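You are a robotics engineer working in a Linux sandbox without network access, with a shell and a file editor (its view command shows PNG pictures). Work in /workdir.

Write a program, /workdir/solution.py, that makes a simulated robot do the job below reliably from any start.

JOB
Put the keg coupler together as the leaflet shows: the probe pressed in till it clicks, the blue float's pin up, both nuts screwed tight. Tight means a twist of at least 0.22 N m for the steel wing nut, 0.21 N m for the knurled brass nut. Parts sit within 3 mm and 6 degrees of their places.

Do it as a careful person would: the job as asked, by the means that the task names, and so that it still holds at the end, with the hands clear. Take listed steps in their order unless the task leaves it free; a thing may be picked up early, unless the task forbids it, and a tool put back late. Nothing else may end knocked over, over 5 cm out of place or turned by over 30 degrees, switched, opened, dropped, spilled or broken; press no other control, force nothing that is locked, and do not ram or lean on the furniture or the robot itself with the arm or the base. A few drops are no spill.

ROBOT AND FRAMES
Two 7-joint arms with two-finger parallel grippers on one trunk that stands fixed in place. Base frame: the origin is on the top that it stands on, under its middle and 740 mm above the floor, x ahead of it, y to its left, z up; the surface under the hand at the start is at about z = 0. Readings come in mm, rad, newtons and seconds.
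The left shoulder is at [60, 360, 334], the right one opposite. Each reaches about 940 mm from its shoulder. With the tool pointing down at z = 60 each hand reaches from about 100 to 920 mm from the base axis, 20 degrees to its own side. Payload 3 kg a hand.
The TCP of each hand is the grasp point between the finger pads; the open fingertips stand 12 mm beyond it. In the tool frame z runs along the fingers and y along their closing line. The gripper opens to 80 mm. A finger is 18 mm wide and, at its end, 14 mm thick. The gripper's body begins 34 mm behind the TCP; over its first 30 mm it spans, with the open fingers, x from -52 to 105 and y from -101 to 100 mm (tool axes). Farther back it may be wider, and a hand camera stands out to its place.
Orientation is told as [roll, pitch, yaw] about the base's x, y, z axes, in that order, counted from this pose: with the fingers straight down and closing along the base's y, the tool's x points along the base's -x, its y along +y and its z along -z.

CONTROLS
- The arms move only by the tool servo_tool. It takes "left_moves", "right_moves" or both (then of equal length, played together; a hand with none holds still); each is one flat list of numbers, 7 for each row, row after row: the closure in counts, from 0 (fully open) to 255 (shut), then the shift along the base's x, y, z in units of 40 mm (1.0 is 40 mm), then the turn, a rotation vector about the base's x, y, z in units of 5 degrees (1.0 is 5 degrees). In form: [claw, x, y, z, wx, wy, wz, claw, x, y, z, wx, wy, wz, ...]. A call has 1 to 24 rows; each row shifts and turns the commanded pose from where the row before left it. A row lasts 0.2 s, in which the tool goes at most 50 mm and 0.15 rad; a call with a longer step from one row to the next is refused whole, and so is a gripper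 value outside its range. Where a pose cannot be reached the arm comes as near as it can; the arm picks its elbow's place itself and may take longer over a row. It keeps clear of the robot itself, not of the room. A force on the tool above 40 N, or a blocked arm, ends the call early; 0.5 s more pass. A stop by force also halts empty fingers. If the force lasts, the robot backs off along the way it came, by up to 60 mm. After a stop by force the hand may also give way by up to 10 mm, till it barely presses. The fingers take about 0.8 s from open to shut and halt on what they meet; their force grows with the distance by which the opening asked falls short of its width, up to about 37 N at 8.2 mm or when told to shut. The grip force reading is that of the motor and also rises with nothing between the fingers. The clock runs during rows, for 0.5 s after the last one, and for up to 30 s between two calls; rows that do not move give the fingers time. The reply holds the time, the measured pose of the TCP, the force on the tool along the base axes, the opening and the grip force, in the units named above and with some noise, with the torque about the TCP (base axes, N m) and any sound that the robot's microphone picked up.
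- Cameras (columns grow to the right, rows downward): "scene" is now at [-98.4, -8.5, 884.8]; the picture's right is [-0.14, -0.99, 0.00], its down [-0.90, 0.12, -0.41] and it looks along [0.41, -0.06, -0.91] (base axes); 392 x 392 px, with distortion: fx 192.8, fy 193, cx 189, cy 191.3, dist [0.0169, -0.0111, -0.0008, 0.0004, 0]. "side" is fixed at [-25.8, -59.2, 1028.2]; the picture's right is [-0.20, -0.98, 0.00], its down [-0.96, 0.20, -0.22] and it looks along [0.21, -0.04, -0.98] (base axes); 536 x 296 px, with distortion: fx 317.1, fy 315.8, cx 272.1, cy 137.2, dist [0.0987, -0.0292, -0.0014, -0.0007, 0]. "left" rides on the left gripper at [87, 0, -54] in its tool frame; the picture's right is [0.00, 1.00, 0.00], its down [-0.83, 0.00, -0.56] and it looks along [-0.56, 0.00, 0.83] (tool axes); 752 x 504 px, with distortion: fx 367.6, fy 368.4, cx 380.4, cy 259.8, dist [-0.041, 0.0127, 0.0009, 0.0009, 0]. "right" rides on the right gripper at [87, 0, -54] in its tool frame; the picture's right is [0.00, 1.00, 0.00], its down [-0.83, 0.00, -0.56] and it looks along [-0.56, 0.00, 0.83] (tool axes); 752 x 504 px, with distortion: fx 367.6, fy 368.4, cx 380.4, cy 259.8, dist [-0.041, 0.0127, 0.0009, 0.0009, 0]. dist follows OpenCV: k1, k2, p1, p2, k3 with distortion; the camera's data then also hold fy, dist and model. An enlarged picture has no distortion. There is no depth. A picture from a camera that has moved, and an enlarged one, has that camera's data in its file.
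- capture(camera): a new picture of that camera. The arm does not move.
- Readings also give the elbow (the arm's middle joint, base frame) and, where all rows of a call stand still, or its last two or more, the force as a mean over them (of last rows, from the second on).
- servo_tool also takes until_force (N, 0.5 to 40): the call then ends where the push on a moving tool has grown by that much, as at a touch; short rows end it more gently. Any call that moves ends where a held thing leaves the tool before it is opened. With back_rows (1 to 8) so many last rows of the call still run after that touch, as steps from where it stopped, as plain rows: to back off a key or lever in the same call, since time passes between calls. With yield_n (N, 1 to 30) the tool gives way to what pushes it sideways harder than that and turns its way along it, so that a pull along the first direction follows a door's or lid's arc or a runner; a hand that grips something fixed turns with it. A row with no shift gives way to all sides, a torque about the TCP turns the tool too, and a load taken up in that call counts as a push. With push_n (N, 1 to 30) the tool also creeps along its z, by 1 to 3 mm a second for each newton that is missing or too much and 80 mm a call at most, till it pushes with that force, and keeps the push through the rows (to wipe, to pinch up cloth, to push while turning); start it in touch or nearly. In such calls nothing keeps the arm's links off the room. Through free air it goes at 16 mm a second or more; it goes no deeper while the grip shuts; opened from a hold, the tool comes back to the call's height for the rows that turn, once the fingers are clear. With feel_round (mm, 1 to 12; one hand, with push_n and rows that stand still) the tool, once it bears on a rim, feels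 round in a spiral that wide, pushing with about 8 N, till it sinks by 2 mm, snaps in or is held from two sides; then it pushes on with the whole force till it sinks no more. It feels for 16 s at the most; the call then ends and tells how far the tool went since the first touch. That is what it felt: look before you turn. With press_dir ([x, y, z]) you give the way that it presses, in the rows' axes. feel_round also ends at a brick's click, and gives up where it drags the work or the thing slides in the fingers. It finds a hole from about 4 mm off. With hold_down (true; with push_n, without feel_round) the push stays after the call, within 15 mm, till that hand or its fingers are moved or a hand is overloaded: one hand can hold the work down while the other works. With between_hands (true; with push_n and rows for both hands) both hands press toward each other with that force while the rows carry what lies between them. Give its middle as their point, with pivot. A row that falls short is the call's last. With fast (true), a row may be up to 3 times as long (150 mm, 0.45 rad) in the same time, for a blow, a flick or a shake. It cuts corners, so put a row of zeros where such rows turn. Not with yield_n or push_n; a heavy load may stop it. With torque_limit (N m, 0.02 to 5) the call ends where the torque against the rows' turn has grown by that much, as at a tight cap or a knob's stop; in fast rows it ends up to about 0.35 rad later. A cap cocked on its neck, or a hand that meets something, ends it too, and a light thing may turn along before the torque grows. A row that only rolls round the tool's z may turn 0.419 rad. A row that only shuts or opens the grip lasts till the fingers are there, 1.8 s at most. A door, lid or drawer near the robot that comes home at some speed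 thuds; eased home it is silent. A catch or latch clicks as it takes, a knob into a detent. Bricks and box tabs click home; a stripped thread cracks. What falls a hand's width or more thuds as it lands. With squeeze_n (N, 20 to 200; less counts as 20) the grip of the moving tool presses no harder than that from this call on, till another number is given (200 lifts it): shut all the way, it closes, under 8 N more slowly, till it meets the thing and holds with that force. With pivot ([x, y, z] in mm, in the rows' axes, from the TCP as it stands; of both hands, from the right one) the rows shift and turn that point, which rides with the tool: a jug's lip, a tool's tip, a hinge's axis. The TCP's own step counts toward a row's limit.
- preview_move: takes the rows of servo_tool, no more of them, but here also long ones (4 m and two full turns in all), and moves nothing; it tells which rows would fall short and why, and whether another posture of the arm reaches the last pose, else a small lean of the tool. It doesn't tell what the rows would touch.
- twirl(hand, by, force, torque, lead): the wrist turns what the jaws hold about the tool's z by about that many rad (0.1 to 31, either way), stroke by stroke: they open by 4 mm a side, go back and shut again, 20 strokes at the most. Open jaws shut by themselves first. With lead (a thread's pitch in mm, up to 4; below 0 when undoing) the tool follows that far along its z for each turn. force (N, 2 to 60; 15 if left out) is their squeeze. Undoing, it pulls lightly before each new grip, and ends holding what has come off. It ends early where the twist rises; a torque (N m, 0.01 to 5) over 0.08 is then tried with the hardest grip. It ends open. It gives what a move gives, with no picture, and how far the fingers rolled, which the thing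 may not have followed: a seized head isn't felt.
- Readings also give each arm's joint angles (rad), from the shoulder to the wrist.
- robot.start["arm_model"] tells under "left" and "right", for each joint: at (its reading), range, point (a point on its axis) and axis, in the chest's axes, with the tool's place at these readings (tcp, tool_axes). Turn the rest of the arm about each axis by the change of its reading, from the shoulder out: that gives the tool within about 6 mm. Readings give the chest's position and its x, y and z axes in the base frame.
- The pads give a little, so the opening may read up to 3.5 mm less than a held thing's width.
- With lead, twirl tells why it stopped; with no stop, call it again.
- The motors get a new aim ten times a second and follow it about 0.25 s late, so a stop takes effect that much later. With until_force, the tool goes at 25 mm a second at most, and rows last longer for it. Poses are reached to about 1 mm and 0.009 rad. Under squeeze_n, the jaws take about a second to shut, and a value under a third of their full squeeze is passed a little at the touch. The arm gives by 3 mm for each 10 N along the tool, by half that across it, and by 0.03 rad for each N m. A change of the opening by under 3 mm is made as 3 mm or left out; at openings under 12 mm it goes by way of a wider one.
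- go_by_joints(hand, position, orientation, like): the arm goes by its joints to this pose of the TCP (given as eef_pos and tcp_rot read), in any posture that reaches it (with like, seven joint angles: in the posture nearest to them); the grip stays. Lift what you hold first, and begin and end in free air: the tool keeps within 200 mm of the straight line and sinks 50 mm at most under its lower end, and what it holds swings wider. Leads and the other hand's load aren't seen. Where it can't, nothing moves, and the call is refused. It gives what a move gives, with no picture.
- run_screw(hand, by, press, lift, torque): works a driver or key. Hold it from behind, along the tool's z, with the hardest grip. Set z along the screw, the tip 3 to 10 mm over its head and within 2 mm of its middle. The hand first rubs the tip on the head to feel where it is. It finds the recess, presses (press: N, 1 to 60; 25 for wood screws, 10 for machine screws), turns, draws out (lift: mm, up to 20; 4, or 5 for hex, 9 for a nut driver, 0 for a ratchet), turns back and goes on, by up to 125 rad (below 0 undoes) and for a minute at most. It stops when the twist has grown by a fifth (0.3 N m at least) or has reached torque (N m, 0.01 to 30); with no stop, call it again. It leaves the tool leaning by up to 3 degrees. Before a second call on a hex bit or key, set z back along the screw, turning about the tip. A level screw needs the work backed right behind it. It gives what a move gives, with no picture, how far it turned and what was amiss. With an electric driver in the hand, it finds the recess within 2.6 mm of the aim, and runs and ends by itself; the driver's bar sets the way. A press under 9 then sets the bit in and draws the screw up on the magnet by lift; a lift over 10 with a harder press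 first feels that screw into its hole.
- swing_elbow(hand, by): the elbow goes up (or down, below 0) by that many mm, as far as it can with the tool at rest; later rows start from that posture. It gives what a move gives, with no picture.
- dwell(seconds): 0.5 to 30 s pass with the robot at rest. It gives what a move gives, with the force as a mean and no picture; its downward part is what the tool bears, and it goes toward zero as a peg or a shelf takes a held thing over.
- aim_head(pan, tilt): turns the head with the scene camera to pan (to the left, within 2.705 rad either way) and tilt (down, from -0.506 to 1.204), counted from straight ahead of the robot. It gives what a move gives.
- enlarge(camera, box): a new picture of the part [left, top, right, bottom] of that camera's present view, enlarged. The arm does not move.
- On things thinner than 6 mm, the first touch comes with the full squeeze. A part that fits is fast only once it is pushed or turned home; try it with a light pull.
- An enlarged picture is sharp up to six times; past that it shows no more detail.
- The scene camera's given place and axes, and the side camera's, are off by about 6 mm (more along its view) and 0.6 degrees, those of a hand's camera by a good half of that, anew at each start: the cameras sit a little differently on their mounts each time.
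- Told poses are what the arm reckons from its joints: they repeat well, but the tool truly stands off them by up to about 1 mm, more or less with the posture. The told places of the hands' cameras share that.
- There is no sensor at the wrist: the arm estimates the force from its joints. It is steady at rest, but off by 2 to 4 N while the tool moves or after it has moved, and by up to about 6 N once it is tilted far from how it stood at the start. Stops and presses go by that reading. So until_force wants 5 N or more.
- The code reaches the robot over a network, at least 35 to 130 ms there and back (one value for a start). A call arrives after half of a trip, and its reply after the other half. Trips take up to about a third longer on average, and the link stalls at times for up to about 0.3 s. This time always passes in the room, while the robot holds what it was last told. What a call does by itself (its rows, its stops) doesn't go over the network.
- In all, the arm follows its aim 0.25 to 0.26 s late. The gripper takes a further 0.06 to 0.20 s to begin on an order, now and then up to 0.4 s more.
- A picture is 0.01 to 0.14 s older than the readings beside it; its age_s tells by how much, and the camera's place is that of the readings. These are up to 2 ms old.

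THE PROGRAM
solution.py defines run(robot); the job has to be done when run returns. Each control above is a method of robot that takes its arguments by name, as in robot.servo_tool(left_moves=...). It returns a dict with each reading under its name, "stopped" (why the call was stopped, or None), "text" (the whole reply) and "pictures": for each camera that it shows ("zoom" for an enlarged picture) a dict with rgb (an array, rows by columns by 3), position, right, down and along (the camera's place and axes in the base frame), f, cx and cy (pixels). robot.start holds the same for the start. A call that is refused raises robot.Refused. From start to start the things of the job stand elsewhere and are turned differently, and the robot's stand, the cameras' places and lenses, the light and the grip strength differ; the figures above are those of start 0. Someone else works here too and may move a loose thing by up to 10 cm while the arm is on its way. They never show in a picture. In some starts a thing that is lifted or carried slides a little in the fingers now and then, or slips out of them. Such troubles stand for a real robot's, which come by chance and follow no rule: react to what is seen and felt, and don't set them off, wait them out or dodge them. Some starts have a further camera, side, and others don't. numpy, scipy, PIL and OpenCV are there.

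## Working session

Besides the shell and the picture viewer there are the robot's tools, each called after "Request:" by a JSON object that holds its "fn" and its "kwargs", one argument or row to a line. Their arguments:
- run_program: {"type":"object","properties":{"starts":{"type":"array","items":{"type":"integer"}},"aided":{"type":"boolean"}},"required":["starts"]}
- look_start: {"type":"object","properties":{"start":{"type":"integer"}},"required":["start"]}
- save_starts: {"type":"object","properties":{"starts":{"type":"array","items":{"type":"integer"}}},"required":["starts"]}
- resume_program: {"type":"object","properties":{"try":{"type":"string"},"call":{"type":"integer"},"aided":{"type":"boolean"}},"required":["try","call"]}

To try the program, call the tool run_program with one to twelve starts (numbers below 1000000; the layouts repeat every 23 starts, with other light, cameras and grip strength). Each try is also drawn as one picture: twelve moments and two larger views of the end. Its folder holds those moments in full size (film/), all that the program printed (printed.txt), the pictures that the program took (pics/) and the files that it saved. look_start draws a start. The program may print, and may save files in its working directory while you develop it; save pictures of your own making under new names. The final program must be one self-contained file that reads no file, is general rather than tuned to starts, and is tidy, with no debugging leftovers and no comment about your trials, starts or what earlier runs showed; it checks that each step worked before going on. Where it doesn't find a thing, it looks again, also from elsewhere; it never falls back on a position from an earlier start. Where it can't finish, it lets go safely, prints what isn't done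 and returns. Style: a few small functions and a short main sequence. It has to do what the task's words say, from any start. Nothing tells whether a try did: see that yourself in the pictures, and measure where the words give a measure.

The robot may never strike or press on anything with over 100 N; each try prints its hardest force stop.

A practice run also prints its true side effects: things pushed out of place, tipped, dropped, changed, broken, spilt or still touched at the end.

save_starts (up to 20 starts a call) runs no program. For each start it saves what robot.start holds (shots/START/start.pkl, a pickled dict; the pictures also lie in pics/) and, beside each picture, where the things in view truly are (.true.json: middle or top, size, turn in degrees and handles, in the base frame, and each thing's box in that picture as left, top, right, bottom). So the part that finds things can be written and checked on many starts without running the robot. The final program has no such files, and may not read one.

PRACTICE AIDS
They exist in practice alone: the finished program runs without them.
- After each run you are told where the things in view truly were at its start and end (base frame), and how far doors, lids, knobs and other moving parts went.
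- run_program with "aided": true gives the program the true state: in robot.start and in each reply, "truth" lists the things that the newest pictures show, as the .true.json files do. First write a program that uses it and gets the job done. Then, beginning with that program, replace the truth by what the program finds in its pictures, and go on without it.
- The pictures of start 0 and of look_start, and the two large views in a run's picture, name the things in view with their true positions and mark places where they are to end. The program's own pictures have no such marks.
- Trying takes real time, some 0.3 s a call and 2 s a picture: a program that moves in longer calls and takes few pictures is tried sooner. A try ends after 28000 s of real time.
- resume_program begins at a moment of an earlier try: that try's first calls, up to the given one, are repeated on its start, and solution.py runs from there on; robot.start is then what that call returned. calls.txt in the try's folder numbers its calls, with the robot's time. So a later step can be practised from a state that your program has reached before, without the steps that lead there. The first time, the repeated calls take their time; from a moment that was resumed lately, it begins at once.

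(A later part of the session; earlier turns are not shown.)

```bash
cd /workdir/dev && wc -l p*.py x*.py && cat p1.py p2.py
```

```text
   77 p1.py
  230 p2.py
  195 p2_old.py
   93 p2b.py
   45 p2b_old.py
  223 p3.py
  177 p3_old.py
  166 p4.py
   34 x1.py
   48 x_log.py
   42 x_survey.py
 1330 total
"""Assembles the keg coupler as its leaflet shows.

The hand cameras are calibrated on the fingers, every part is found by
fitting its outline to pictures, and every move is checked against a model of the surroundings.
Lengths are in mm. A pose is a 4 x 4 matrix; a part's own z runs from its foot to its top.
"""
from collections import namedtuple
from itertools import product

import cv2
import numpy as np
from scipy.spatial.distance import cdist
from scipy.spatial.transform import Rotation

UP = np.array([0.0, 0.0, 1.0])
RANDOM = np.random.default_rng(0)


class Trouble(Exception):
    """A step did not go as planned."""


# ---------------------------------------------------------------- geometry

def unit(v):
    return v / (np.linalg.norm(v, axis=-1, keepdims=True) + 1e-12)


def pose(position=(0, 0, 0), rotation=np.eye(3)):
    T = np.eye(4)
    T[:3, :3], T[:3, 3] = rotation, position
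    return T


def turn(axis, degrees):
    return Rotation.from_rotvec(np.radians(degrees) * unit(np.asarray(axis, float))).as_matrix()


def apply(T, points):
    return np.asarray(points, float) @ T[:3, :3].T + T[:3, 3]


def shifted(T, shift):
    return pose(T[:3, 3] + shift, T[:3, :3])


def pointing(yaw, pitch=0.0):
    """Tool orientation: fingers down, pitched about their closing line, turned about the vertical."""
    return turn(UP, yaw) @ turn([0, 1, 0], pitch) @ np.diag([-1.0, 1.0, -1.0])


def spokes(angles):
    return np.c_[np.cos(angles), np.sin(angles), 0 * angles]


def dotted(a, b, step):
    count = int(np.linalg.norm(b - a) / step) + 1
    return a + (b - a) * (np.arange(count)[:, None] + 0.5) / count


def corners(low_high):
    return lattice(*np.transpose(low_high))


def column(a, b, radius, step=15):
    """Balls (x, y, z, radius) along a line."""
    count = int(np.linalg.norm(np.subtract(b, a)) / step) + 2
    return np.c_[np.linspace(a, b, count), np.full(count, radius)]


def lattice(*axes):
    return np.stack(np.meshgrid(*axes), -1).reshape(-1, 3)


def turned(T, degrees, point):
    """The pose after a turn about the vertical through a point."""
    return pose(point, turn(UP, degrees)) @ shifted(T, -point)


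# ---------------------------------------------------------------- seeing

def edge_map(image):
    """Each pixel's edge as a vector at twice the edge's angle, and its strength."""
    gx, gy = (cv2.Scharr(image, -1, dx, 1 - dx) / 32 for dx in (1, 0))
    xx, yy, xy = (cv2.transform(a * b, np.full((1, 3), 1 / 3)) for a, b in ((gx, gx), (gy, gy), (gx, gy)))
    strength = np.sqrt(xx + yy) + 1e-6
    return np.dstack([(xx - yy) / strength, 2 * xy / strength]), strength


def likeness(logs, colour):
    """How near log colours come to a colour: red over green, green over blue, and a tolerance."""
    red, green, blue = np.moveaxis(logs, -1, 0)
    return np.exp(((red - green - colour[0]) ** 2 + (green - blue - colour[1]) ** 2) / (-2 * colour[2] ** 2))


class View:
    """A picture with its camera and its edges; what lies behind the covers (boxes' corners) is left out."""

    def __init__(self, picture, camera, covers=()):
        K = np.array([[picture["f"], 0, picture["cx"]], [0, picture.get("fy", picture["f"]), picture["cy"]], [0, 0, 1]])
        rgb = cv2.undistort(picture["rgb"], K, np.array(picture.get("dist", [0] * 5), float))
        self.eye, self.matrix = camera[:3, 3], K @ np.linalg.inv(camera)[:3]
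        self.logs = cv2.GaussianBlur(np.log(rgb.astype(np.float32) + 20), (0, 0), 0.7)
        self.edges, strength = edge_map(self.logs)
        self.focal, self.faint = picture["f"], 1.5 * np.median(strength) + 0.004
        self.open = np.pad(np.ones(np.subtract(strength.shape, 10), np.float32), 5)
        for cover in covers:
            cv2.fillConvexPoly(self.open, cv2.convexHull(np.int32(self.project(cover))), 0)
        self.lines = self.edges * (self.open / (strength + self.faint))[..., None]

    def project(self, points):
        scaled = points @ self.matrix[:, :3].T + self.matrix[:, 3]
        return scaled[..., :2] / np.maximum(scaled[..., 2:], 1)

    def sample(self, image, points):
        return cv2.remap(image, self.project(points).astype(np.float32), None, cv2.INTER_LINEAR)

    def shows(self, points):
        return self.sample(self.open, points[None])[0] > 0.5

    def nearest_edges(self, points, tangents, reach):
        """For points on lines: the direction across, how far along it an edge lies, and how clear that is."""
        normals, pixels = unit(np.cross(tangents, points - self.eye)), self.project(points)
        tx, ty = unit(self.project(points + tangents / 10) - pixels).T
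        size = 0.1 / (np.abs(((self.project(points + normals / 10) - pixels) * np.c_[-ty, tx]).sum(1)) + 1e-6)
        spread = max(reach / np.median(size), 1.0)
        steps = np.arange(-int(2 * spread) - 2, int(2 * spread) + 3)
        edges = self.sample(self.edges, points[:, None] + np.outer(size, steps)[..., None] * normals[:, None])
        profile = (edges * np.c_[ty * ty - tx * tx, -2 * tx * ty][:, None]).sum(2)
        before, here, after = profile[:, :-2], profile[:, 1:-1], profile[:, 2:]
        clear = (here > np.maximum(np.maximum(before, after), 0)) * here ** 2 / (here ** 2 + self.faint ** 2)
        place = steps[1:-1] + np.clip((after - before) / (4 * here - 2 * before - 2 * after + 1e-9), -1, 1)
        clear *= np.exp(-(place / spread) ** 2 / 2)
        best = np.arange(len(points)), (clear * np.abs(here) ** 0.2).argmax(1)
        return normals, place[best] * size, clear[best]


class Shape:
    """A turned body, given by its profile of (radius, height) points, with further rings and lines on it."""

    def __init__(self, profile=((0, 0), (0, 1)), rings=(), lines=(), balls=(), colour=None, core=None, step=0.8):
        profile, self.colour, self.round = np.array(profile, float), colour, not len(lines)
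        self.profile, (self.radius, self.length) = profile, profile.max(0)
        skin = [spokes(np.linspace(0, 2 * np.pi, 3 + int(r / step), endpoint=False)) * r + z * UP
                for a, b in zip(profile, profile[1:]) for r, z in [a, *dotted(a, b, 6 * step)[1:]]]
        self.balls = np.vstack([np.pad(np.vstack(skin), [(0, 0), (0, 1)]), *balls])
        inside = np.zeros((int(self.length * 10) + 20, int(self.radius * 10) + 10), np.uint8)
        cv2.fillPoly(inside, [np.int32(np.round(profile * 10) + [0, 10])], 1)
        self.inside = cv2.erode(inside, np.ones((5, 5))) > 0
        sides = np.diff(profile, axis=0)
        bends = (unit(sides) * np.roll(unit(sides), 1, axis=0)).sum(1) < 0.9
        edges = []
        for radius, height in [*profile[:-1][bends & (profile[:-1, 0] > 0)], *rings]:
            out = spokes(np.linspace(0, 2 * np.pi, 8 + int(5 * radius / step), endpoint=False))
            edges.append(np.stack([out * radius + height * UP, np.cross(UP, out)], 1))
        for line in lines:
            for a, b in zip(np.array(line[:-1], float), np.array(line[1:], float)):
                edges.append([[point, unit(b - a)] for point in dotted(a, b, step)])
        self.edges = np.concatenate(edges)
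        self.flanks = np.array([[*point, side[0] / side[1]] for corner, side in zip(profile, sides)
                                if side[1] > 0.5 and corner[0] > 0
                                for point in dotted(corner, corner + side, step)]).reshape(-1, 3)
        if core is None and colour:
            z, r = RANDOM.permutation(np.argwhere(self.inside))[:40].T / 10
            core = spokes(np.arange(40) * 2.4) * 0.7 * r[:, None] + np.outer(z - 1, UP)
        self.core = core

    def middle(self, T):
        return apply(T, self.length / 2 * UP)

    def solid(self, T):
        return np.c_[apply(T, self.balls[:, :3]), self.balls[:, 3]]

    def outline(self, T, eye):
        """The points and directions of the edges that an eye sees of this shape at pose T."""
        eye, (r, z, slope), edges = (eye - T[:3, 3]) @ T[:3, :3], self.flanks.T, [self.edges]
        cosine = (r + slope * (eye[2] - z)) / (np.hypot(*eye[:2]) + 1e-6)
        for side in (-1, 1):
            out = spokes(np.arctan2(eye[1], eye[0]) + side * np.arccos(np.clip(cosine, -1, 1)))
            limb = np.stack([out * r[:, None] + np.outer(z, UP), unit(out * slope[:, None] + UP)], 1)
            edges.append(limb[np.abs(cosine) < 1])
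        points, tangents = np.concatenate(edges).transpose(1, 0, 2)
        ways = np.arange(0.7, self.length + 2 * self.radius, 0.7 + self.length / 50)
        rays = points[:, None] + unit(eye - points)[:, None] * ways[:, None]
        rows = np.clip(rays[..., 2] * 10 + 10.5, 0, len(self.inside) - 1).astype(int)
        columns = np.minimum(np.hypot(rays[..., 0], rays[..., 1]) * 10 + 0.5, self.inside.shape[1] - 1).astype(int)
        seen = ~self.inside[rows, columns].any(1)
        return apply(T, points[seen]), tangents[seen] @ T[:3, :3].T

    def painted(self, T, views):
        """How much of the shape at pose T shows its colour."""
        core = apply(T, self.core)
        marks = [likeness(view.sample(view.logs, core[None])[0], self.colour)[view.shows(core)] for view in views]
        return np.concatenate([[0], *marks]).mean()


def fit(shape, T, views, freedom, reach=1.5):
    """Moves the pose till the outline lies on the views' edges; also tells which share of it then does.

    Each row of freedom is a shift and a turn about the shape's middle by which the pose may be off.
    """
    freedom, moved, share = np.array(freedom, float), np.zeros(len(freedom)), 0.0
    for reach in np.geomspace(reach, 0.1, 9):
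        middle, found = shape.middle(T), [np.zeros((0, 8))]
        for view in views:
            points, tangents = shape.outline(T, view.eye)
            shown = view.shows(points)
            if shown.any():
                normals, offsets, clear = view.nearest_edges(points[shown], tangents[shown], reach)
                found.append(np.c_[normals, np.cross(points[shown] - middle, normals), offsets, clear])
        found = np.vstack(found)
        if len(found) < 12:
            return T, 0.0
        J, offsets, clear, step = found[:, :6] @ freedom.T, found[:, 6], found[:, 7], 0 * moved
        noise = np.median(np.abs(offsets[clear >= np.median(clear)])) + 0.03
        for scale in (3, 1.5, 1):
            weights = clear / ((scale * noise) ** 2 + (offsets - J @ step) ** 2) / 10
            step = np.linalg.solve((J.T * weights) @ J + np.eye(len(step)), (J.T * weights) @ offsets - moved)
        moved, (shift, spin), share = moved + step, (step @ freedom).reshape(2, 3), clear.sum() / (len(clear) + 10)
        T = pose(middle + shift, Rotation.from_rotvec(spin).as_matrix()) @ shifted(T, -middle)
    return T, share


def search(shape, starts, shifts, views, step):
    """These poses, each at the shift (they are step mm apart) where its outline meets most edges; the best first."""
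    scores = np.zeros((len(starts), len(shifts)))
    for view in views:
        blur = 0.5 * step * view.focal / np.linalg.norm(shape.middle(starts[0]) - view.eye)
        lines = cv2.GaussianBlur(view.lines, (0, 0), blur)
        for score, T in zip(scores, starts):
            points, tangents = (a[np.linspace(0, len(a) - 1, 120).astype(int)] for a in shape.outline(T, view.eye))
            tx, ty = unit(view.project(points + tangents / 10) - view.project(points)).T
            found = view.sample(lines, points + shifts[:, None]).reshape(len(shifts), -1)
            score += found @ np.c_[ty * ty - tx * tx, -2 * tx * ty].ravel()
    return [shifted(starts[k], shifts[scores[k].argmax()]) for k in np.argsort(-scores.max(1))]


def locate(shape, T, views, span):
    """A resting part's pose within span mm of a guess, however it is turned, and a score of how well it shows."""
    upright, across = abs(T[2, 2]) > 0.95, np.linspace(-span, span, 21)
    starts = [turned(T, yaw, shape.middle(T)) for yaw in range(0, 360, 360 if upright and shape.round else 6)]
    starts = search(shape, starts, lattice(across, across, [0]), views, span / 10)[:6]
    freedom = np.diag([3, 3, 0.1, 0, 0, 0.1] if upright else [3, 3, 3, 0.05, 0.05, 0.1])
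    fits = [fit(shape, start, views, freedom, 1 + span / 15) for start in [T, *starts]]
    return max(((T, share * shape.painted(T, views) ** 0.5) for T, share in fits), key=lambda found: found[1])


class Overview:
    """Several views laid over each other as seen from above, level by level."""

    def __init__(self, views, low, high, step=1.5):
        self.views, self.low, self.step, self.levels = views, low, step, {}
        self.grid = np.dstack(np.meshgrid(*(np.arange(a, b, step) for a, b in zip(low, high)), [0.0]))

    def outside(self, T, x, y):
        return (np.abs(apply(np.linalg.inv(T), self.grid))[..., :2] > [x, y]).any(-1)

    def level(self, z, colour):
        """The views' mean edges at height z, or their mean likeness to a colour."""
        if (z, colour) not in self.levels:
            total, count = 0, 0.4
            for view in self.views:
                warp = view.matrix @ [[self.step, 0, self.low[0]], [0, self.step, self.low[1]], [0, 0, z], [0, 0, 1]]
                logs, shown = (cv2.warpPerspective(image, warp, self.grid.shape[1::-1], flags=cv2.WARP_INVERSE_MAP + 1)
                               for image in (view.logs, view.open))
                if colour:
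                    marks = likeness(logs, colour)[None]
                else:
                    edges, strength = edge_map(logs)
                    marks = cv2.GaussianBlur(edges / (strength + 0.04)[..., None], (0, 0), 0.7).transpose(2, 0, 1)
                total, count = total + marks * shown, count + shown
            self.levels[z, colour] = np.ascontiguousarray(total / count)
        return self.levels[z, colour]

    def match(self, points, weights, colour=None):
        """The weighted mean of the levels at these points, for each shift of them across the table."""
        total = np.zeros(self.grid.shape[:2], np.float32)
        for (x, y, z), weight in zip(np.round(points / [self.step, self.step, 2]).astype(int), weights.tolist()):
            (rows, to_rows), (columns, to_columns) = (
                [slice(max(d, 0), max(size + min(d, 0), 0)) for d in (shift, -shift)]
                for shift, size in zip((y, x), total.shape))
            for marks, factor in zip(self.level(2 * z, colour), weight):
                total[to_rows, to_columns] += marks[rows, columns] * factor
        return np.maximum(total, 0) / len(points)

    def guesses(self, shape, rests, count, free=True):
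        """The poses at which the shape, in one of its ways to rest, best matches in outline and colour."""
        scores = []
        for T in rests:
            points, tangents = shape.outline(T, 5000 * UP)
            flat = np.flatnonzero(np.abs(tangents[:, 2]) < 0.95)
            chosen = flat[np.linspace(0, len(flat) - 1, 60).astype(int)]
            tx, ty = unit(tangents[chosen, :2]).T
            scores.append(free * (self.match(points[chosen], np.c_[ty * ty - tx * tx, -2 * tx * ty]) + 0.06))
            if shape.colour:
                ways, middle = spokes(np.arange(25) * np.pi / 12), shape.middle(T)
                rim = points[(points @ ways.T).argmax(0)] * [1, 1, 0] + 7 * ways + middle[2] * UP
                rim = np.vstack([dotted(a, b, 2) for a, b in zip(rim, rim[1:])])
                samples = np.vstack([apply(T, shape.core[:12]), rim[np.arange(12) * len(rim) // 12]])
                scores[-1] *= self.match(samples, np.repeat([[1], [-0.7]], 12, 0), shape.colour) ** 2
        scores, found, apart = np.array(scores), [], int(max(10, shape.length / 4, shape.radius) / self.step)
        for _ in range(count):
            k, y, x = np.unravel_index(scores.argmax(), scores.shape)
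            found.append(shifted(rests[k], self.grid[y, x]))
            alike = [abs(T[2, 2] - rests[k][2, 2]) < 0.2 for T in rests]
            scores[alike, max(y - apart, 0):y + apart + 1, max(x - apart, 0):x + apart + 1] = -1
        return found
```

```bash
cd /workdir/dev && cat p2b.py p3.py
```

```text
# ---------------------------------------------------------------- the things

GREY, BLUE, RED, BRASS = (0.06, 0.05, 0.14), (-0.2, -0.33, 0.19), (0.9, 0.08, 0.25), (0.25, 0.65, 0.2)


class Part(Shape):
    """A part to be fitted. It rests at one of its tilts, or upright in a holder with its foot at the socket height.

    Holds are the places on its axis where it can be gripped, as (height, width, cost); depth tells how far past the
    TCP such a place comes to lie.
    """

    def __init__(self, name, profile, holds, depth, tilts, socket=None, **looks):
        super().__init__(profile, **looks)
        self.name, self.holds, self.depth, self.tilts, self.socket = name, holds, depth, tilts, socket

    def resting(self, tilt):
        """Poses on the table at this tilt, with the middle over the origin."""
        r, z = self.profile.T
        T = pose(rotation=turn([0, 1, 0], tilt))
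        T = shifted(T, -self.middle(T) * [1, 1, 0] - (z * T[2, 2] - r * T[0, 2]).min() * UP)
        count = 1 if self.round and tilt % 180 == 0 else 12 + int(self.length / 2.5)
        return [turned(T, yaw, 0 * UP) for yaw in np.arange(count) * 360 / count]


def box(x, y, z, middle=(0, 0)):
    return [(middle[0] + x * a, middle[1] + y * b, z) for a, b in ((1, 1), (-1, 1), (-1, -1), (1, -1), (1, 1))]


def circle(radius, centre):
    return spokes(np.linspace(0, 2 * np.pi, 25)) * radius + centre


def slab(low, high, radius):
    """Balls that fill a level rectangle."""
    inner = [np.linspace(a + radius, b - radius, int((b - a) / 7)) for a, b in zip(low[:2], high)]
    return np.pad(lattice(*inner, low[2:]), [(0, 0), (0, 1)], constant_values=radius)


def finger_covers(width):
    pad = corners([[-9, width / 2, -6.5], [9, width / 2 + 14.5, 11]])
    shank = np.vstack([corners([[-10, 8, -8], [10, 15, -6]]), corners([[-11, 22, -34], [11, 32, -34]])]) + [0, width / 2, 0]
    return [part * [1, side, 1] for part in (pad, shank) for side in (1, -1)]


FINGER_EDGES = np.array([
    [[7, 0.5, 10.3], [7, 7.8, 10.52]], [[8.85, 9.49, 4], [8.85, 9.47, -6]], [[9.05, 14.22, 4], [8.95, 14.37, -6]],
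    [[9.27, 17.15, -9.23], [10.4, 24.41, -21.76]], [[7.7, 8.04, -6.65], [-7.8, 8.04, -6.65]],
    [[-9.11, 8.85, -7.95], [-9.6, 12.62, -14.55]], [[-9, 0.42, -5.93], [-9, 7.21, -6.12]],
    [[-8.67, 0.02, -1.5], [-8.7, 0.08, -6]]])
PROBE = Part("steel probe", [(0, 8), (4, 8), (4, 0), (8.5, 0), (10, 1.5), (10, 56), (14, 56), (14, 62), (11, 62), (11, 83.2),
                             (10.2, 84), (6.2, 84), (6.2, 60), (0, 60)],
             holds=[(73, 22.6, 0), (81, 22.6, 2), (59, 28, 3), (45, 20, 2), (33, 20, 8), (21, 20, 9), (9, 20, 10)],
             depth=3, tilts=(86, 0),
             rings=[(10.1, z) for z in (13, 15, 39, 41)], colour=GREY, step=1.5)
FLOAT = Part("blue float", [(0, 0), (4.2, 0), (5.6, 1.5), (5.6, 20), (3.2, 23), (3.2, 26), (0, 26)],
             holds=[(16, 11.2, 0), (8, 11.2, 9)], depth=5, tilts=(0, 90), colour=BLUE)
SEAL = Part("black seal", [(4.5, 0), (9.2, 0), (9.2, 5), (4.5, 5), (4.5, 0)],
            holds=[(2.5, 18.4, 0)], depth=10.5, tilts=(0,), socket=25, colour=GREY)
STEEL_TAIL = Part("steel hose tail", [(3, 0), (4, 0), (4, 3.5), (9.8, 3.5), (9.8, 6.5), (4.4, 6.5), (4.4, 23), (5, 23),
                                      (4.6, 30), (5, 30), (4.6, 37), (5, 37), (4.1, 44), (3, 44), (3, 0)],
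                  holds=[(30, 10, 0), (38, 10, 2), (5, 19.6, 9)], depth=3, tilts=(98, 180), socket=21, colour=GREY)
WING_NUT = Part("steel wing nut", [(11.5, 0), (15, 0), (15, 16.7), (14.2, 17.5), (5.6, 17.5), (5.6, 15), (11.5, 15), (11.5, 0)],
                holds=[(11, 30, 0)], depth=7, tilts=(0, 180),
                lines=[[(16 * a, 2.2 * b, 17), (22 * a, 2.2 * b, 20), (27 * a, 2.2 * b, 20), (28.5 * a, 2.2 * b, 17.5)]
                       for a in (1, -1) for b in (1, -1)],
                balls=[column([-26, 0, z], [26, 0, z], 2.5, 4) for z in (7, 12, 17.5)], colour=GREY)
VALVE = Part("red valve", [(0, 0), (2.6, 0), (5.8, 7.5), (5.8, 15), (9.5, 15), (9.5, 20), (4.7, 20), (4.5, 15.5), (0, 15.5)],
             holds=[(17.5, 19, 0), (9, 11.6, 9)], depth=8, tilts=(0, 180, 65), colour=RED)
BRASS_TAIL = Part("brass hose tail", [(2.6, 0), (4, 0), (4, 3.5), (9.8, 3.5), (9.8, 6.5), (4, 6.5), (4, 16.5), (4.6, 16.5),
                                      (4.2, 23.5), (4.6, 23.5), (4.2, 30.5), (4.6, 30.5), (3.7, 37.5), (2.6, 37.5), (2.6, 0)],
                  holds=[(25, 9.2, 0), (32, 9.2, 2), (5, 19.6, 9)], depth=3, tilts=(100, 180), socket=21, colour=BRASS)
BRASS_NUT = Part("knurled brass nut", [(11.5, 0), (15.5, 0), (15.5, 18.6), (14.6, 19.5), (5.2, 19.5), (5.2, 17), (11.5, 17), (11.5, 0)],
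                 holds=[(12, 31, 0)], depth=7, tilts=(0, 180, 90), colour=BRASS)
PARTS = [PROBE, FLOAT, SEAL, STEEL_TAIL, WING_NUT, VALVE, BRASS_TAIL, BRASS_NUT]
BORE = Shape([(0, 86), (19, 86), (19, 94.8), (17.8, 96), (11.6, 96), (10.5, 95), (10.5, 87), (0, 87)])
PORT = Shape([(0, 63), (12.6, 63), (12.6, 70), (11, 70), (11, 89), (10.2, 90), (7.4, 90), (6.3, 89), (6.3, 70), (0, 70)])
COUPLER = Shape([(0, 8), (33, 8), (33, 30), (19, 40), (19, 94.8), (17.8, 96), (11.6, 96), (10.5, 95), (10.5, 60), (0, 60)],
                lines=[box(58, 80, 8, (0, -4)), circle(10.2, (0, -60, 90)), circle(6.8, (0, -60, 90))],
                balls=[slab([-58, -84, 5], [58, 76, 5], 3), column([0, 20, 72], [0, 120, 82], 11, 6),
                       column([0, -20, 52], [0, -60, 52], 10, 6), column([0, -60, 52], [0, -60, 79], 12.5, 4),
                       column([-20, 0, 58], [-50, 0, 58], 10, 6),
                       *[column([x, -22, 70], [x, 30, 74], 8, 6) for x in (-24, 24)]],
                colour=GREY, core=np.array(box(45, 65, 8)[:4] * 3), step=2)
HOLDERS = [Shape(lines=[box(75, 25, 14)], balls=[slab([-75, -25, 12], [75, 25, 12], 2), slab([-75, -25, 5], [75, 25, 5], 2)],
                 colour=GREY, core=np.vstack([box(x, 16, 14)[:4] for x in (60, 35, 10)]), step=2) for _ in range(2)]
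POST = Shape([(0, 0), (21, 0), (21, 300), (0, 300)], lines=[box(34, 35, 0)],
             balls=[column([0, 0, 0], [0, 0, 900], 25)], step=4)
LEAFLET = Shape(lines=[[(-93, -210, 1), (-93, 210, 1), (56, 210, 265), (56, -210, 265), (-93, -210, 1)]],
                balls=[column([-83, y, 0], [66, y, 260], 14) for y in range(-200, 201, 20)],
                colour=GREY, core=lattice([-19], np.linspace(-190, 190, 12), [130]), step=5)

# ---------------------------------------------------------------- arms

CAMERA_MOUNT = pose([87, 0, -54], np.array([[0, 1, 0], [-0.8267, 0, -0.5626], [-0.5626, 0, 0.8267]]).T)
HAND_BOXES = np.array([                       # low and high corners in the tool frame
    [[-21, -103, -135], [21, 103, -34]],      # body
    [[-52, -17, -85], [-21, 17, -45]],        # box on its back
    [[70, -16, -84], [108, 16, -47]],         # camera
    [[21, -6, -100], [70, 6, -72]],           # camera arm
    [[-45, -45, -290], [45, 45, -98]],        # wrist
    [[-25, -92, -175], [25, 92, -135]]], float)
FINGER_BOXES = np.array([[[-9, -1, -12], [9, 16, 9.5]], [[-6.5, -1, 9], [6.5, 16, 12]],
                         [[-11, 4, -34], [11, 27, -12]]], float)
MAST = np.vstack([column([0, 0, 70], [-170, 0, 850], 25, 25), column([-70, 0, 20], [0, 0, 20], 60, 35),
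                  *[column([-30, y, 75], [58, y, 75], 22) for y in (-12, 12)]])
SIDE_WALL, BACK_WALL = 520, 700


def hand_boxes(width):
    finger = FINGER_BOXES + [0, width / 2, 0]
    return np.concatenate([finger, np.sort(finger * [1, -1, 1], axis=1), HAND_BOXES])


def box_gaps(boxes, balls):
    """The least gap between boxes and balls."""
    outside = np.maximum(np.maximum(boxes[:, 0] - balls[:, None, :3], balls[:, None, :3] - boxes[:, 1]), 0)
    return (np.sqrt(np.einsum("ijk,ijk->ij", outside, outside)) - balls[:, 3:]).min(initial=60)


def hand_gaps(tools, width, balls, load=()):
    """For each tool pose, the least gap between the hand with its load and the balls, the table or the wall."""
    boxes, gaps = np.array([*hand_boxes(width), *load]), []
    middle, half = boxes.mean(1), np.ptp(boxes, axis=1) / 2
    for T in tools:
        local = np.c_[(balls[:, :3] - T[:3, 3]) @ T[:3, :3], balls[:, 3]]
        near = (np.abs(local[:, :3] - [28, 0, -115]) - local[:, 3:] < [140, 135, 225]).all(1)
        table = T[2, 3] + middle @ T[2, :3] - half @ np.abs(T[2, :3])
        wall = SIDE_WALL - T[1, 3] - middle @ T[1, :3] - half @ np.abs(T[1, :3])
        gaps.append(min(box_gaps(boxes, local[near]), wall.min(), table[6:].min(), 6 * table[:6].min() + 8))
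    return np.array(gaps)


class Chain:
    """Kinematics of one arm, for many postures at once."""

    def __init__(self, model, chest):
        self.rest, self.axes = np.array(model["at"]), unit(np.array(model["axis"]))
        self.points = np.array(model["point"]) + chest
        self.low, self.high = (np.array(model["range"]) + [0.1, -0.1]).T
        axes = Rotation.from_matrix(np.array(model["tool_axes"]).T).as_matrix()
        self.tool = pose(np.array(model["tcp"]) + chest, axes)

    def forward(self, q):
        """Tool poses, and the joints' places and axes."""
        T, points, axes = np.tile(np.eye(4), (len(q), 1, 1)), [], []
        for point, axis, angle in zip(self.points, self.axes, (q - self.rest).T):
            points.append(T[:, :3, :3] @ point + T[:, :3, 3])
            axes.append(T[:, :3, :3] @ axis)
            T[:, :3, :3] = T[:, :3, :3] @ Rotation.from_rotvec(np.outer(angle, axis)).as_matrix()
            T[:, :3, 3] = points[-1] - T[:, :3, :3] @ point
        return T @ self.tool, np.stack(points, 1), np.stack(axes, 1)

    def inverse(self, tools, q, steps=30):
        """Postures near q for these tool poses, and whether they reach them."""
        for _ in range(steps):
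            T, points, axes = self.forward(q)
            spin = Rotation.from_matrix(tools[:, :3, :3] @ T[:, :3, :3].transpose(0, 2, 1)).as_rotvec()
            error = np.c_[(tools - T)[:, :3, 3] / 300, spin]
            J = np.concatenate([np.cross(axes, T[:, None, :3, 3] - points) / 300, axes], 2)
            J *= np.where((q <= self.low) | (q >= self.high), 0.3, 1.0)[..., None]
            step = (J @ np.linalg.solve(J.transpose(0, 2, 1) @ J + 0.002 * np.eye(6), error[..., None]))[..., 0]
            q = np.clip(q + step / np.maximum(1, 2 * np.abs(step).max(1, keepdims=True)), self.low, self.high)
        return q, np.linalg.norm(error, axis=1) < 0.004

    def strain(self, q):
        """A cost for postures near the joints' limits, or with a straight wrist or twisted arm."""
        room = np.minimum(q - self.low, self.high - q)
        return (np.maximum(0.4 - room, 0).sum(1) + np.maximum(0.4 - np.abs(q[:, 5]), 0)) * 3 + (q[:, [2, 4]] ** 2).sum(1) * 0.3

    def links(self, q):
        """Balls that cover the arm from the shoulder to the wrist."""
        _, points, axes = self.forward(q)
        shoulder, upper, elbow, wrist, hand = (points[:, j] for j in (1, 2, 3, 5, 6))
        balls = [(shoulder + (upper - shoulder) * t, 72) for t in (0.6, 1.0)]
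        balls += [(elbow + axes[:, 3] * s, 65) for s in (-50, 50)]
        balls += [(elbow + (wrist - elbow) * t, 70) for t in (0.25, 0.5)]
        balls += [(elbow + (wrist - elbow) * t + axes[:, 5] * s, 52) for t in (0.75, 1.0) for s in (-65, 0, 65)]
        balls += [(hand, 50)]
        return np.stack([np.c_[centre, np.full(len(q), radius)] for centre, radius in balls], 1)

    def link_gaps(self, q, balls):
        links = self.links(q)
        gaps = [(cdist(arm[:, :3], balls[:, :3]) - arm[:, 3:] - balls[:, 3]).min() for arm in links]
        walls = np.minimum([BACK_WALL, SIDE_WALL] - links[..., :2], links[..., 2:3]) - links[..., 3:]
        return np.minimum(gaps, walls.min((1, 2)))


class Hand:
    """One arm with its gripper and camera."""

    def __init__(self, robot, name):
        self.robot, self.name, self.side = robot, name, 1 if name == "left" else -1
        self.chain = Chain(robot.start["arm_model"][name], np.array(robot.start["chest position"]))
        self.foot = column([60, 360 * self.side, 0], [60, 360 * self.side, 330], 75, 55)
        self.lens, self.mount = robot.start["pictures"].get(name), CAMERA_MOUNT
        self.opening, self.load = 80, []
        self.read(robot.start)

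    def read(self, reply):
        angles = Rotation.from_euler("xyz", reply[self.name + "_tcp_rot"]).as_matrix()
        self.tool = pose(reply[self.name + "_eef_pos"], angles @ pointing(0))
        self.q = np.array(reply[self.name + "_joint angles"])
        self.width, self.force = reply[self.name + "_width"], np.array(reply[self.name + "_wrist_force"])
        self.reply = reply
        return reply

    def body(self):
        """The whole arm as balls, for the other arm to keep clear of."""
        hand = apply(self.tool, [[0, y, z] for y in (-70, 0, 70) for z in (-20, -90)] + [[80, 0, -65]])
        return np.vstack([self.foot, self.chain.links(self.q[None])[0], np.c_[hand, np.full(len(hand), 55)]])

    def servo(self, target=None, step=30, rests=0, **options):
        """Straight move of the tool, in rows of at most step mm, followed by rows that stand still."""
        claw, rows = 255 * (1 - self.opening / 80), []
        if target is not None:
            shift = target[:3, 3] - self.tool[:3, 3]
            spin = Rotation.from_matrix(target[:3, :3] @ self.tool[:3, :3].T).as_rotvec(degrees=True)
            count = int(min(24 - rests, 1 + max(np.linalg.norm(shift) / step, np.linalg.norm(spin) / 7)))
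            rows = [claw, *shift / 40 / count, *spin / 5 / count] * count
        rows += [claw, 0, 0, 0, 0, 0, 0] * rests
        return self.read(self.robot.servo_tool(**{self.name + "_moves": [float(v) for v in rows]}, **options))

    def open(self, width):
        self.opening = width
        self.servo(rests=2)

    def picture(self, box=None):
        if box is None:
            return self.robot.capture(camera=self.name)["pictures"][self.name]
        return self.robot.enlarge(camera=self.name, box=[int(v) for v in box])["pictures"]["zoom"]

    def look(self, point=None, radius=0):
        """A view from the hand: the whole picture, or an enlarged one of a ball round a point."""
        camera, box, lens = self.tool @ self.mount, None, self.lens
        if point is not None:
            x, y, z = apply(np.linalg.inv(camera), point)
            half = np.clip(1.1 * lens["f"] * radius / z, 42, 250) * np.array([1.5, 1])
            centre = np.clip([lens["cx"] + lens["f"] * x / z, lens["cy"] + lens["f"] * y / z], half, [752, 504] - half)
            box = [*centre - half, *centre + half]
        return View(self.picture(box), camera, [apply(self.tool, cover) for cover in finger_covers(self.width)])

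    def calibrate(self):
        """Finds how the camera really sits on the hand, from the edges of the open fingers."""
        views = [View(self.picture(box), CAMERA_MOUNT) for box in ([20, 336, 271, 504], [490, 336, 741, 504])]
        finger = FINGER_EDGES + [0, self.width / 2, 0]
        fingers, across = Shape(lines=[*finger, *finger * [1, -1, 1]], step=0.7), np.arange(-8, 8.1, 0.5)
        starts = [pose(CAMERA_MOUNT[:3, 2] * along) for along in np.arange(-9, 9.1, 1.5)]
        starts = search(fingers, starts, lattice(across, across, [0]) @ CAMERA_MOUNT[:3, :3].T, views, 0.5)
        T, share = max((fit(fingers, T, views, np.diag([3, 3, 3, 0.005, 0.005, 0.005])) for T in starts[:3]),
                       key=lambda found: found[1])
        self.mount = np.linalg.inv(T) @ CAMERA_MOUNT
        return share > 0.6

    def postures(self, tools, balls):
        """For each tool pose the best posture and its cost, which is infinite where there is none."""
        seeds = [[self.side * a, b, self.side * c, 2.3, 0, 1.0, d] for a, b, c in
                 ((0.5, 0.2, 0), (0, 0.2, 0.7), (1.1, 0.2, -0.6), (0, -0.5, 0.8), (0.9, -0.6, 0), (0.3, -0.9, 1.2))
                 for d in (-2.2, 0.6)]
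        seeds = np.array(seeds) * [self.side, 1, self.side, 1, 1, 1, 1]
        q, reached = self.chain.inverse(np.repeat(tools, len(seeds), 0), np.tile(seeds, (len(tools), 1)))
        gaps = np.full(len(q), -1.0)
        if reached.any():
            gaps[reached] = self.chain.link_gaps(q[reached], balls)
        cost = self.chain.strain(q) + np.maximum(40 - gaps, 0) / 15 + np.linalg.norm(q - self.q, axis=1) / 4
        cost = np.where(gaps > 5, cost, np.inf).reshape(len(tools), -1)
        return q.reshape(len(tools), -1, 7)[np.arange(len(tools)), cost.argmin(1)], cost.min(1)

    def route(self, goal, balls):
        """Postures that lead to the goal through free air; ways are grown from both ends till two meet."""
        def gaps(q):
            tools = self.chain.forward(q)[0]
            return np.minimum(hand_gaps(tools, self.width, around, self.load), self.chain.link_gaps(q, balls)), tools[:, 2, 3]

        def free(a, b):
            for count in (4, 2 + int(np.abs(b - a).max() * 20)):
                q = np.linspace(a, b, count)
                room, heights = gaps(q)
                needed = (end_gaps - 1 + 40 * np.abs(q[:, None] - ends).max(2)).min(1, initial=30)
                if (room < needed).any() or heights.min() < end_heights.min() - 10:
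                    return False
            return True

        around, ends = np.vstack([balls, self.foot]), np.array([self.q, goal])
        (end_gaps, end_heights), trees = gaps(ends), ([[self.q]], [[goal]])
        if free(*ends):
            return [goal]
        for spread in np.linspace(0.15, 0.9, 600):
            via = self.q + (goal - self.q) * RANDOM.random() + spread * RANDOM.normal(size=7)
            via, met = np.clip(via, self.chain.low, self.chain.high), []
            for tree in trees:
                way = min(tree, key=lambda way: np.linalg.norm(way[-1] - via) + len(way) / 2)
                if free(way[-1], via):
                    tree.append(way + [via])
                    met.append(way)
            if len(met) == 2:
                return [*met[0][1:], via, *met[1][::-1]]
        raise Trouble("no free way for the %s arm" % self.name)

    def travel(self, target, goal, balls):
        """Goes by the joints to a tool pose in the given posture."""
        stops = [self.q]
        for q in self.route(goal, balls):
            stops += list(np.linspace(stops[-1], q, 2 + int(np.abs(q - stops[-1])[:6].max() / 0.9))[1:])
        tools = [*self.chain.forward(np.array(stops))[0][1:-1], target]
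        for q, T in zip(stops[1:], tools):
            angles = Rotation.from_matrix(T[:3, :3] @ pointing(0).T).as_euler("xyz")
            try:
                self.read(self.robot.go_by_joints(hand=self.name, position=T[:3, 3].tolist(),
                                                  orientation=angles.tolist(), like=q.tolist()))
            except self.robot.Refused as refusal:
                raise Trouble("the %s arm cannot go there: %s" % (self.name, refusal))
            if self.reply["stopped"]:
                raise Trouble(self.reply["stopped"])
```

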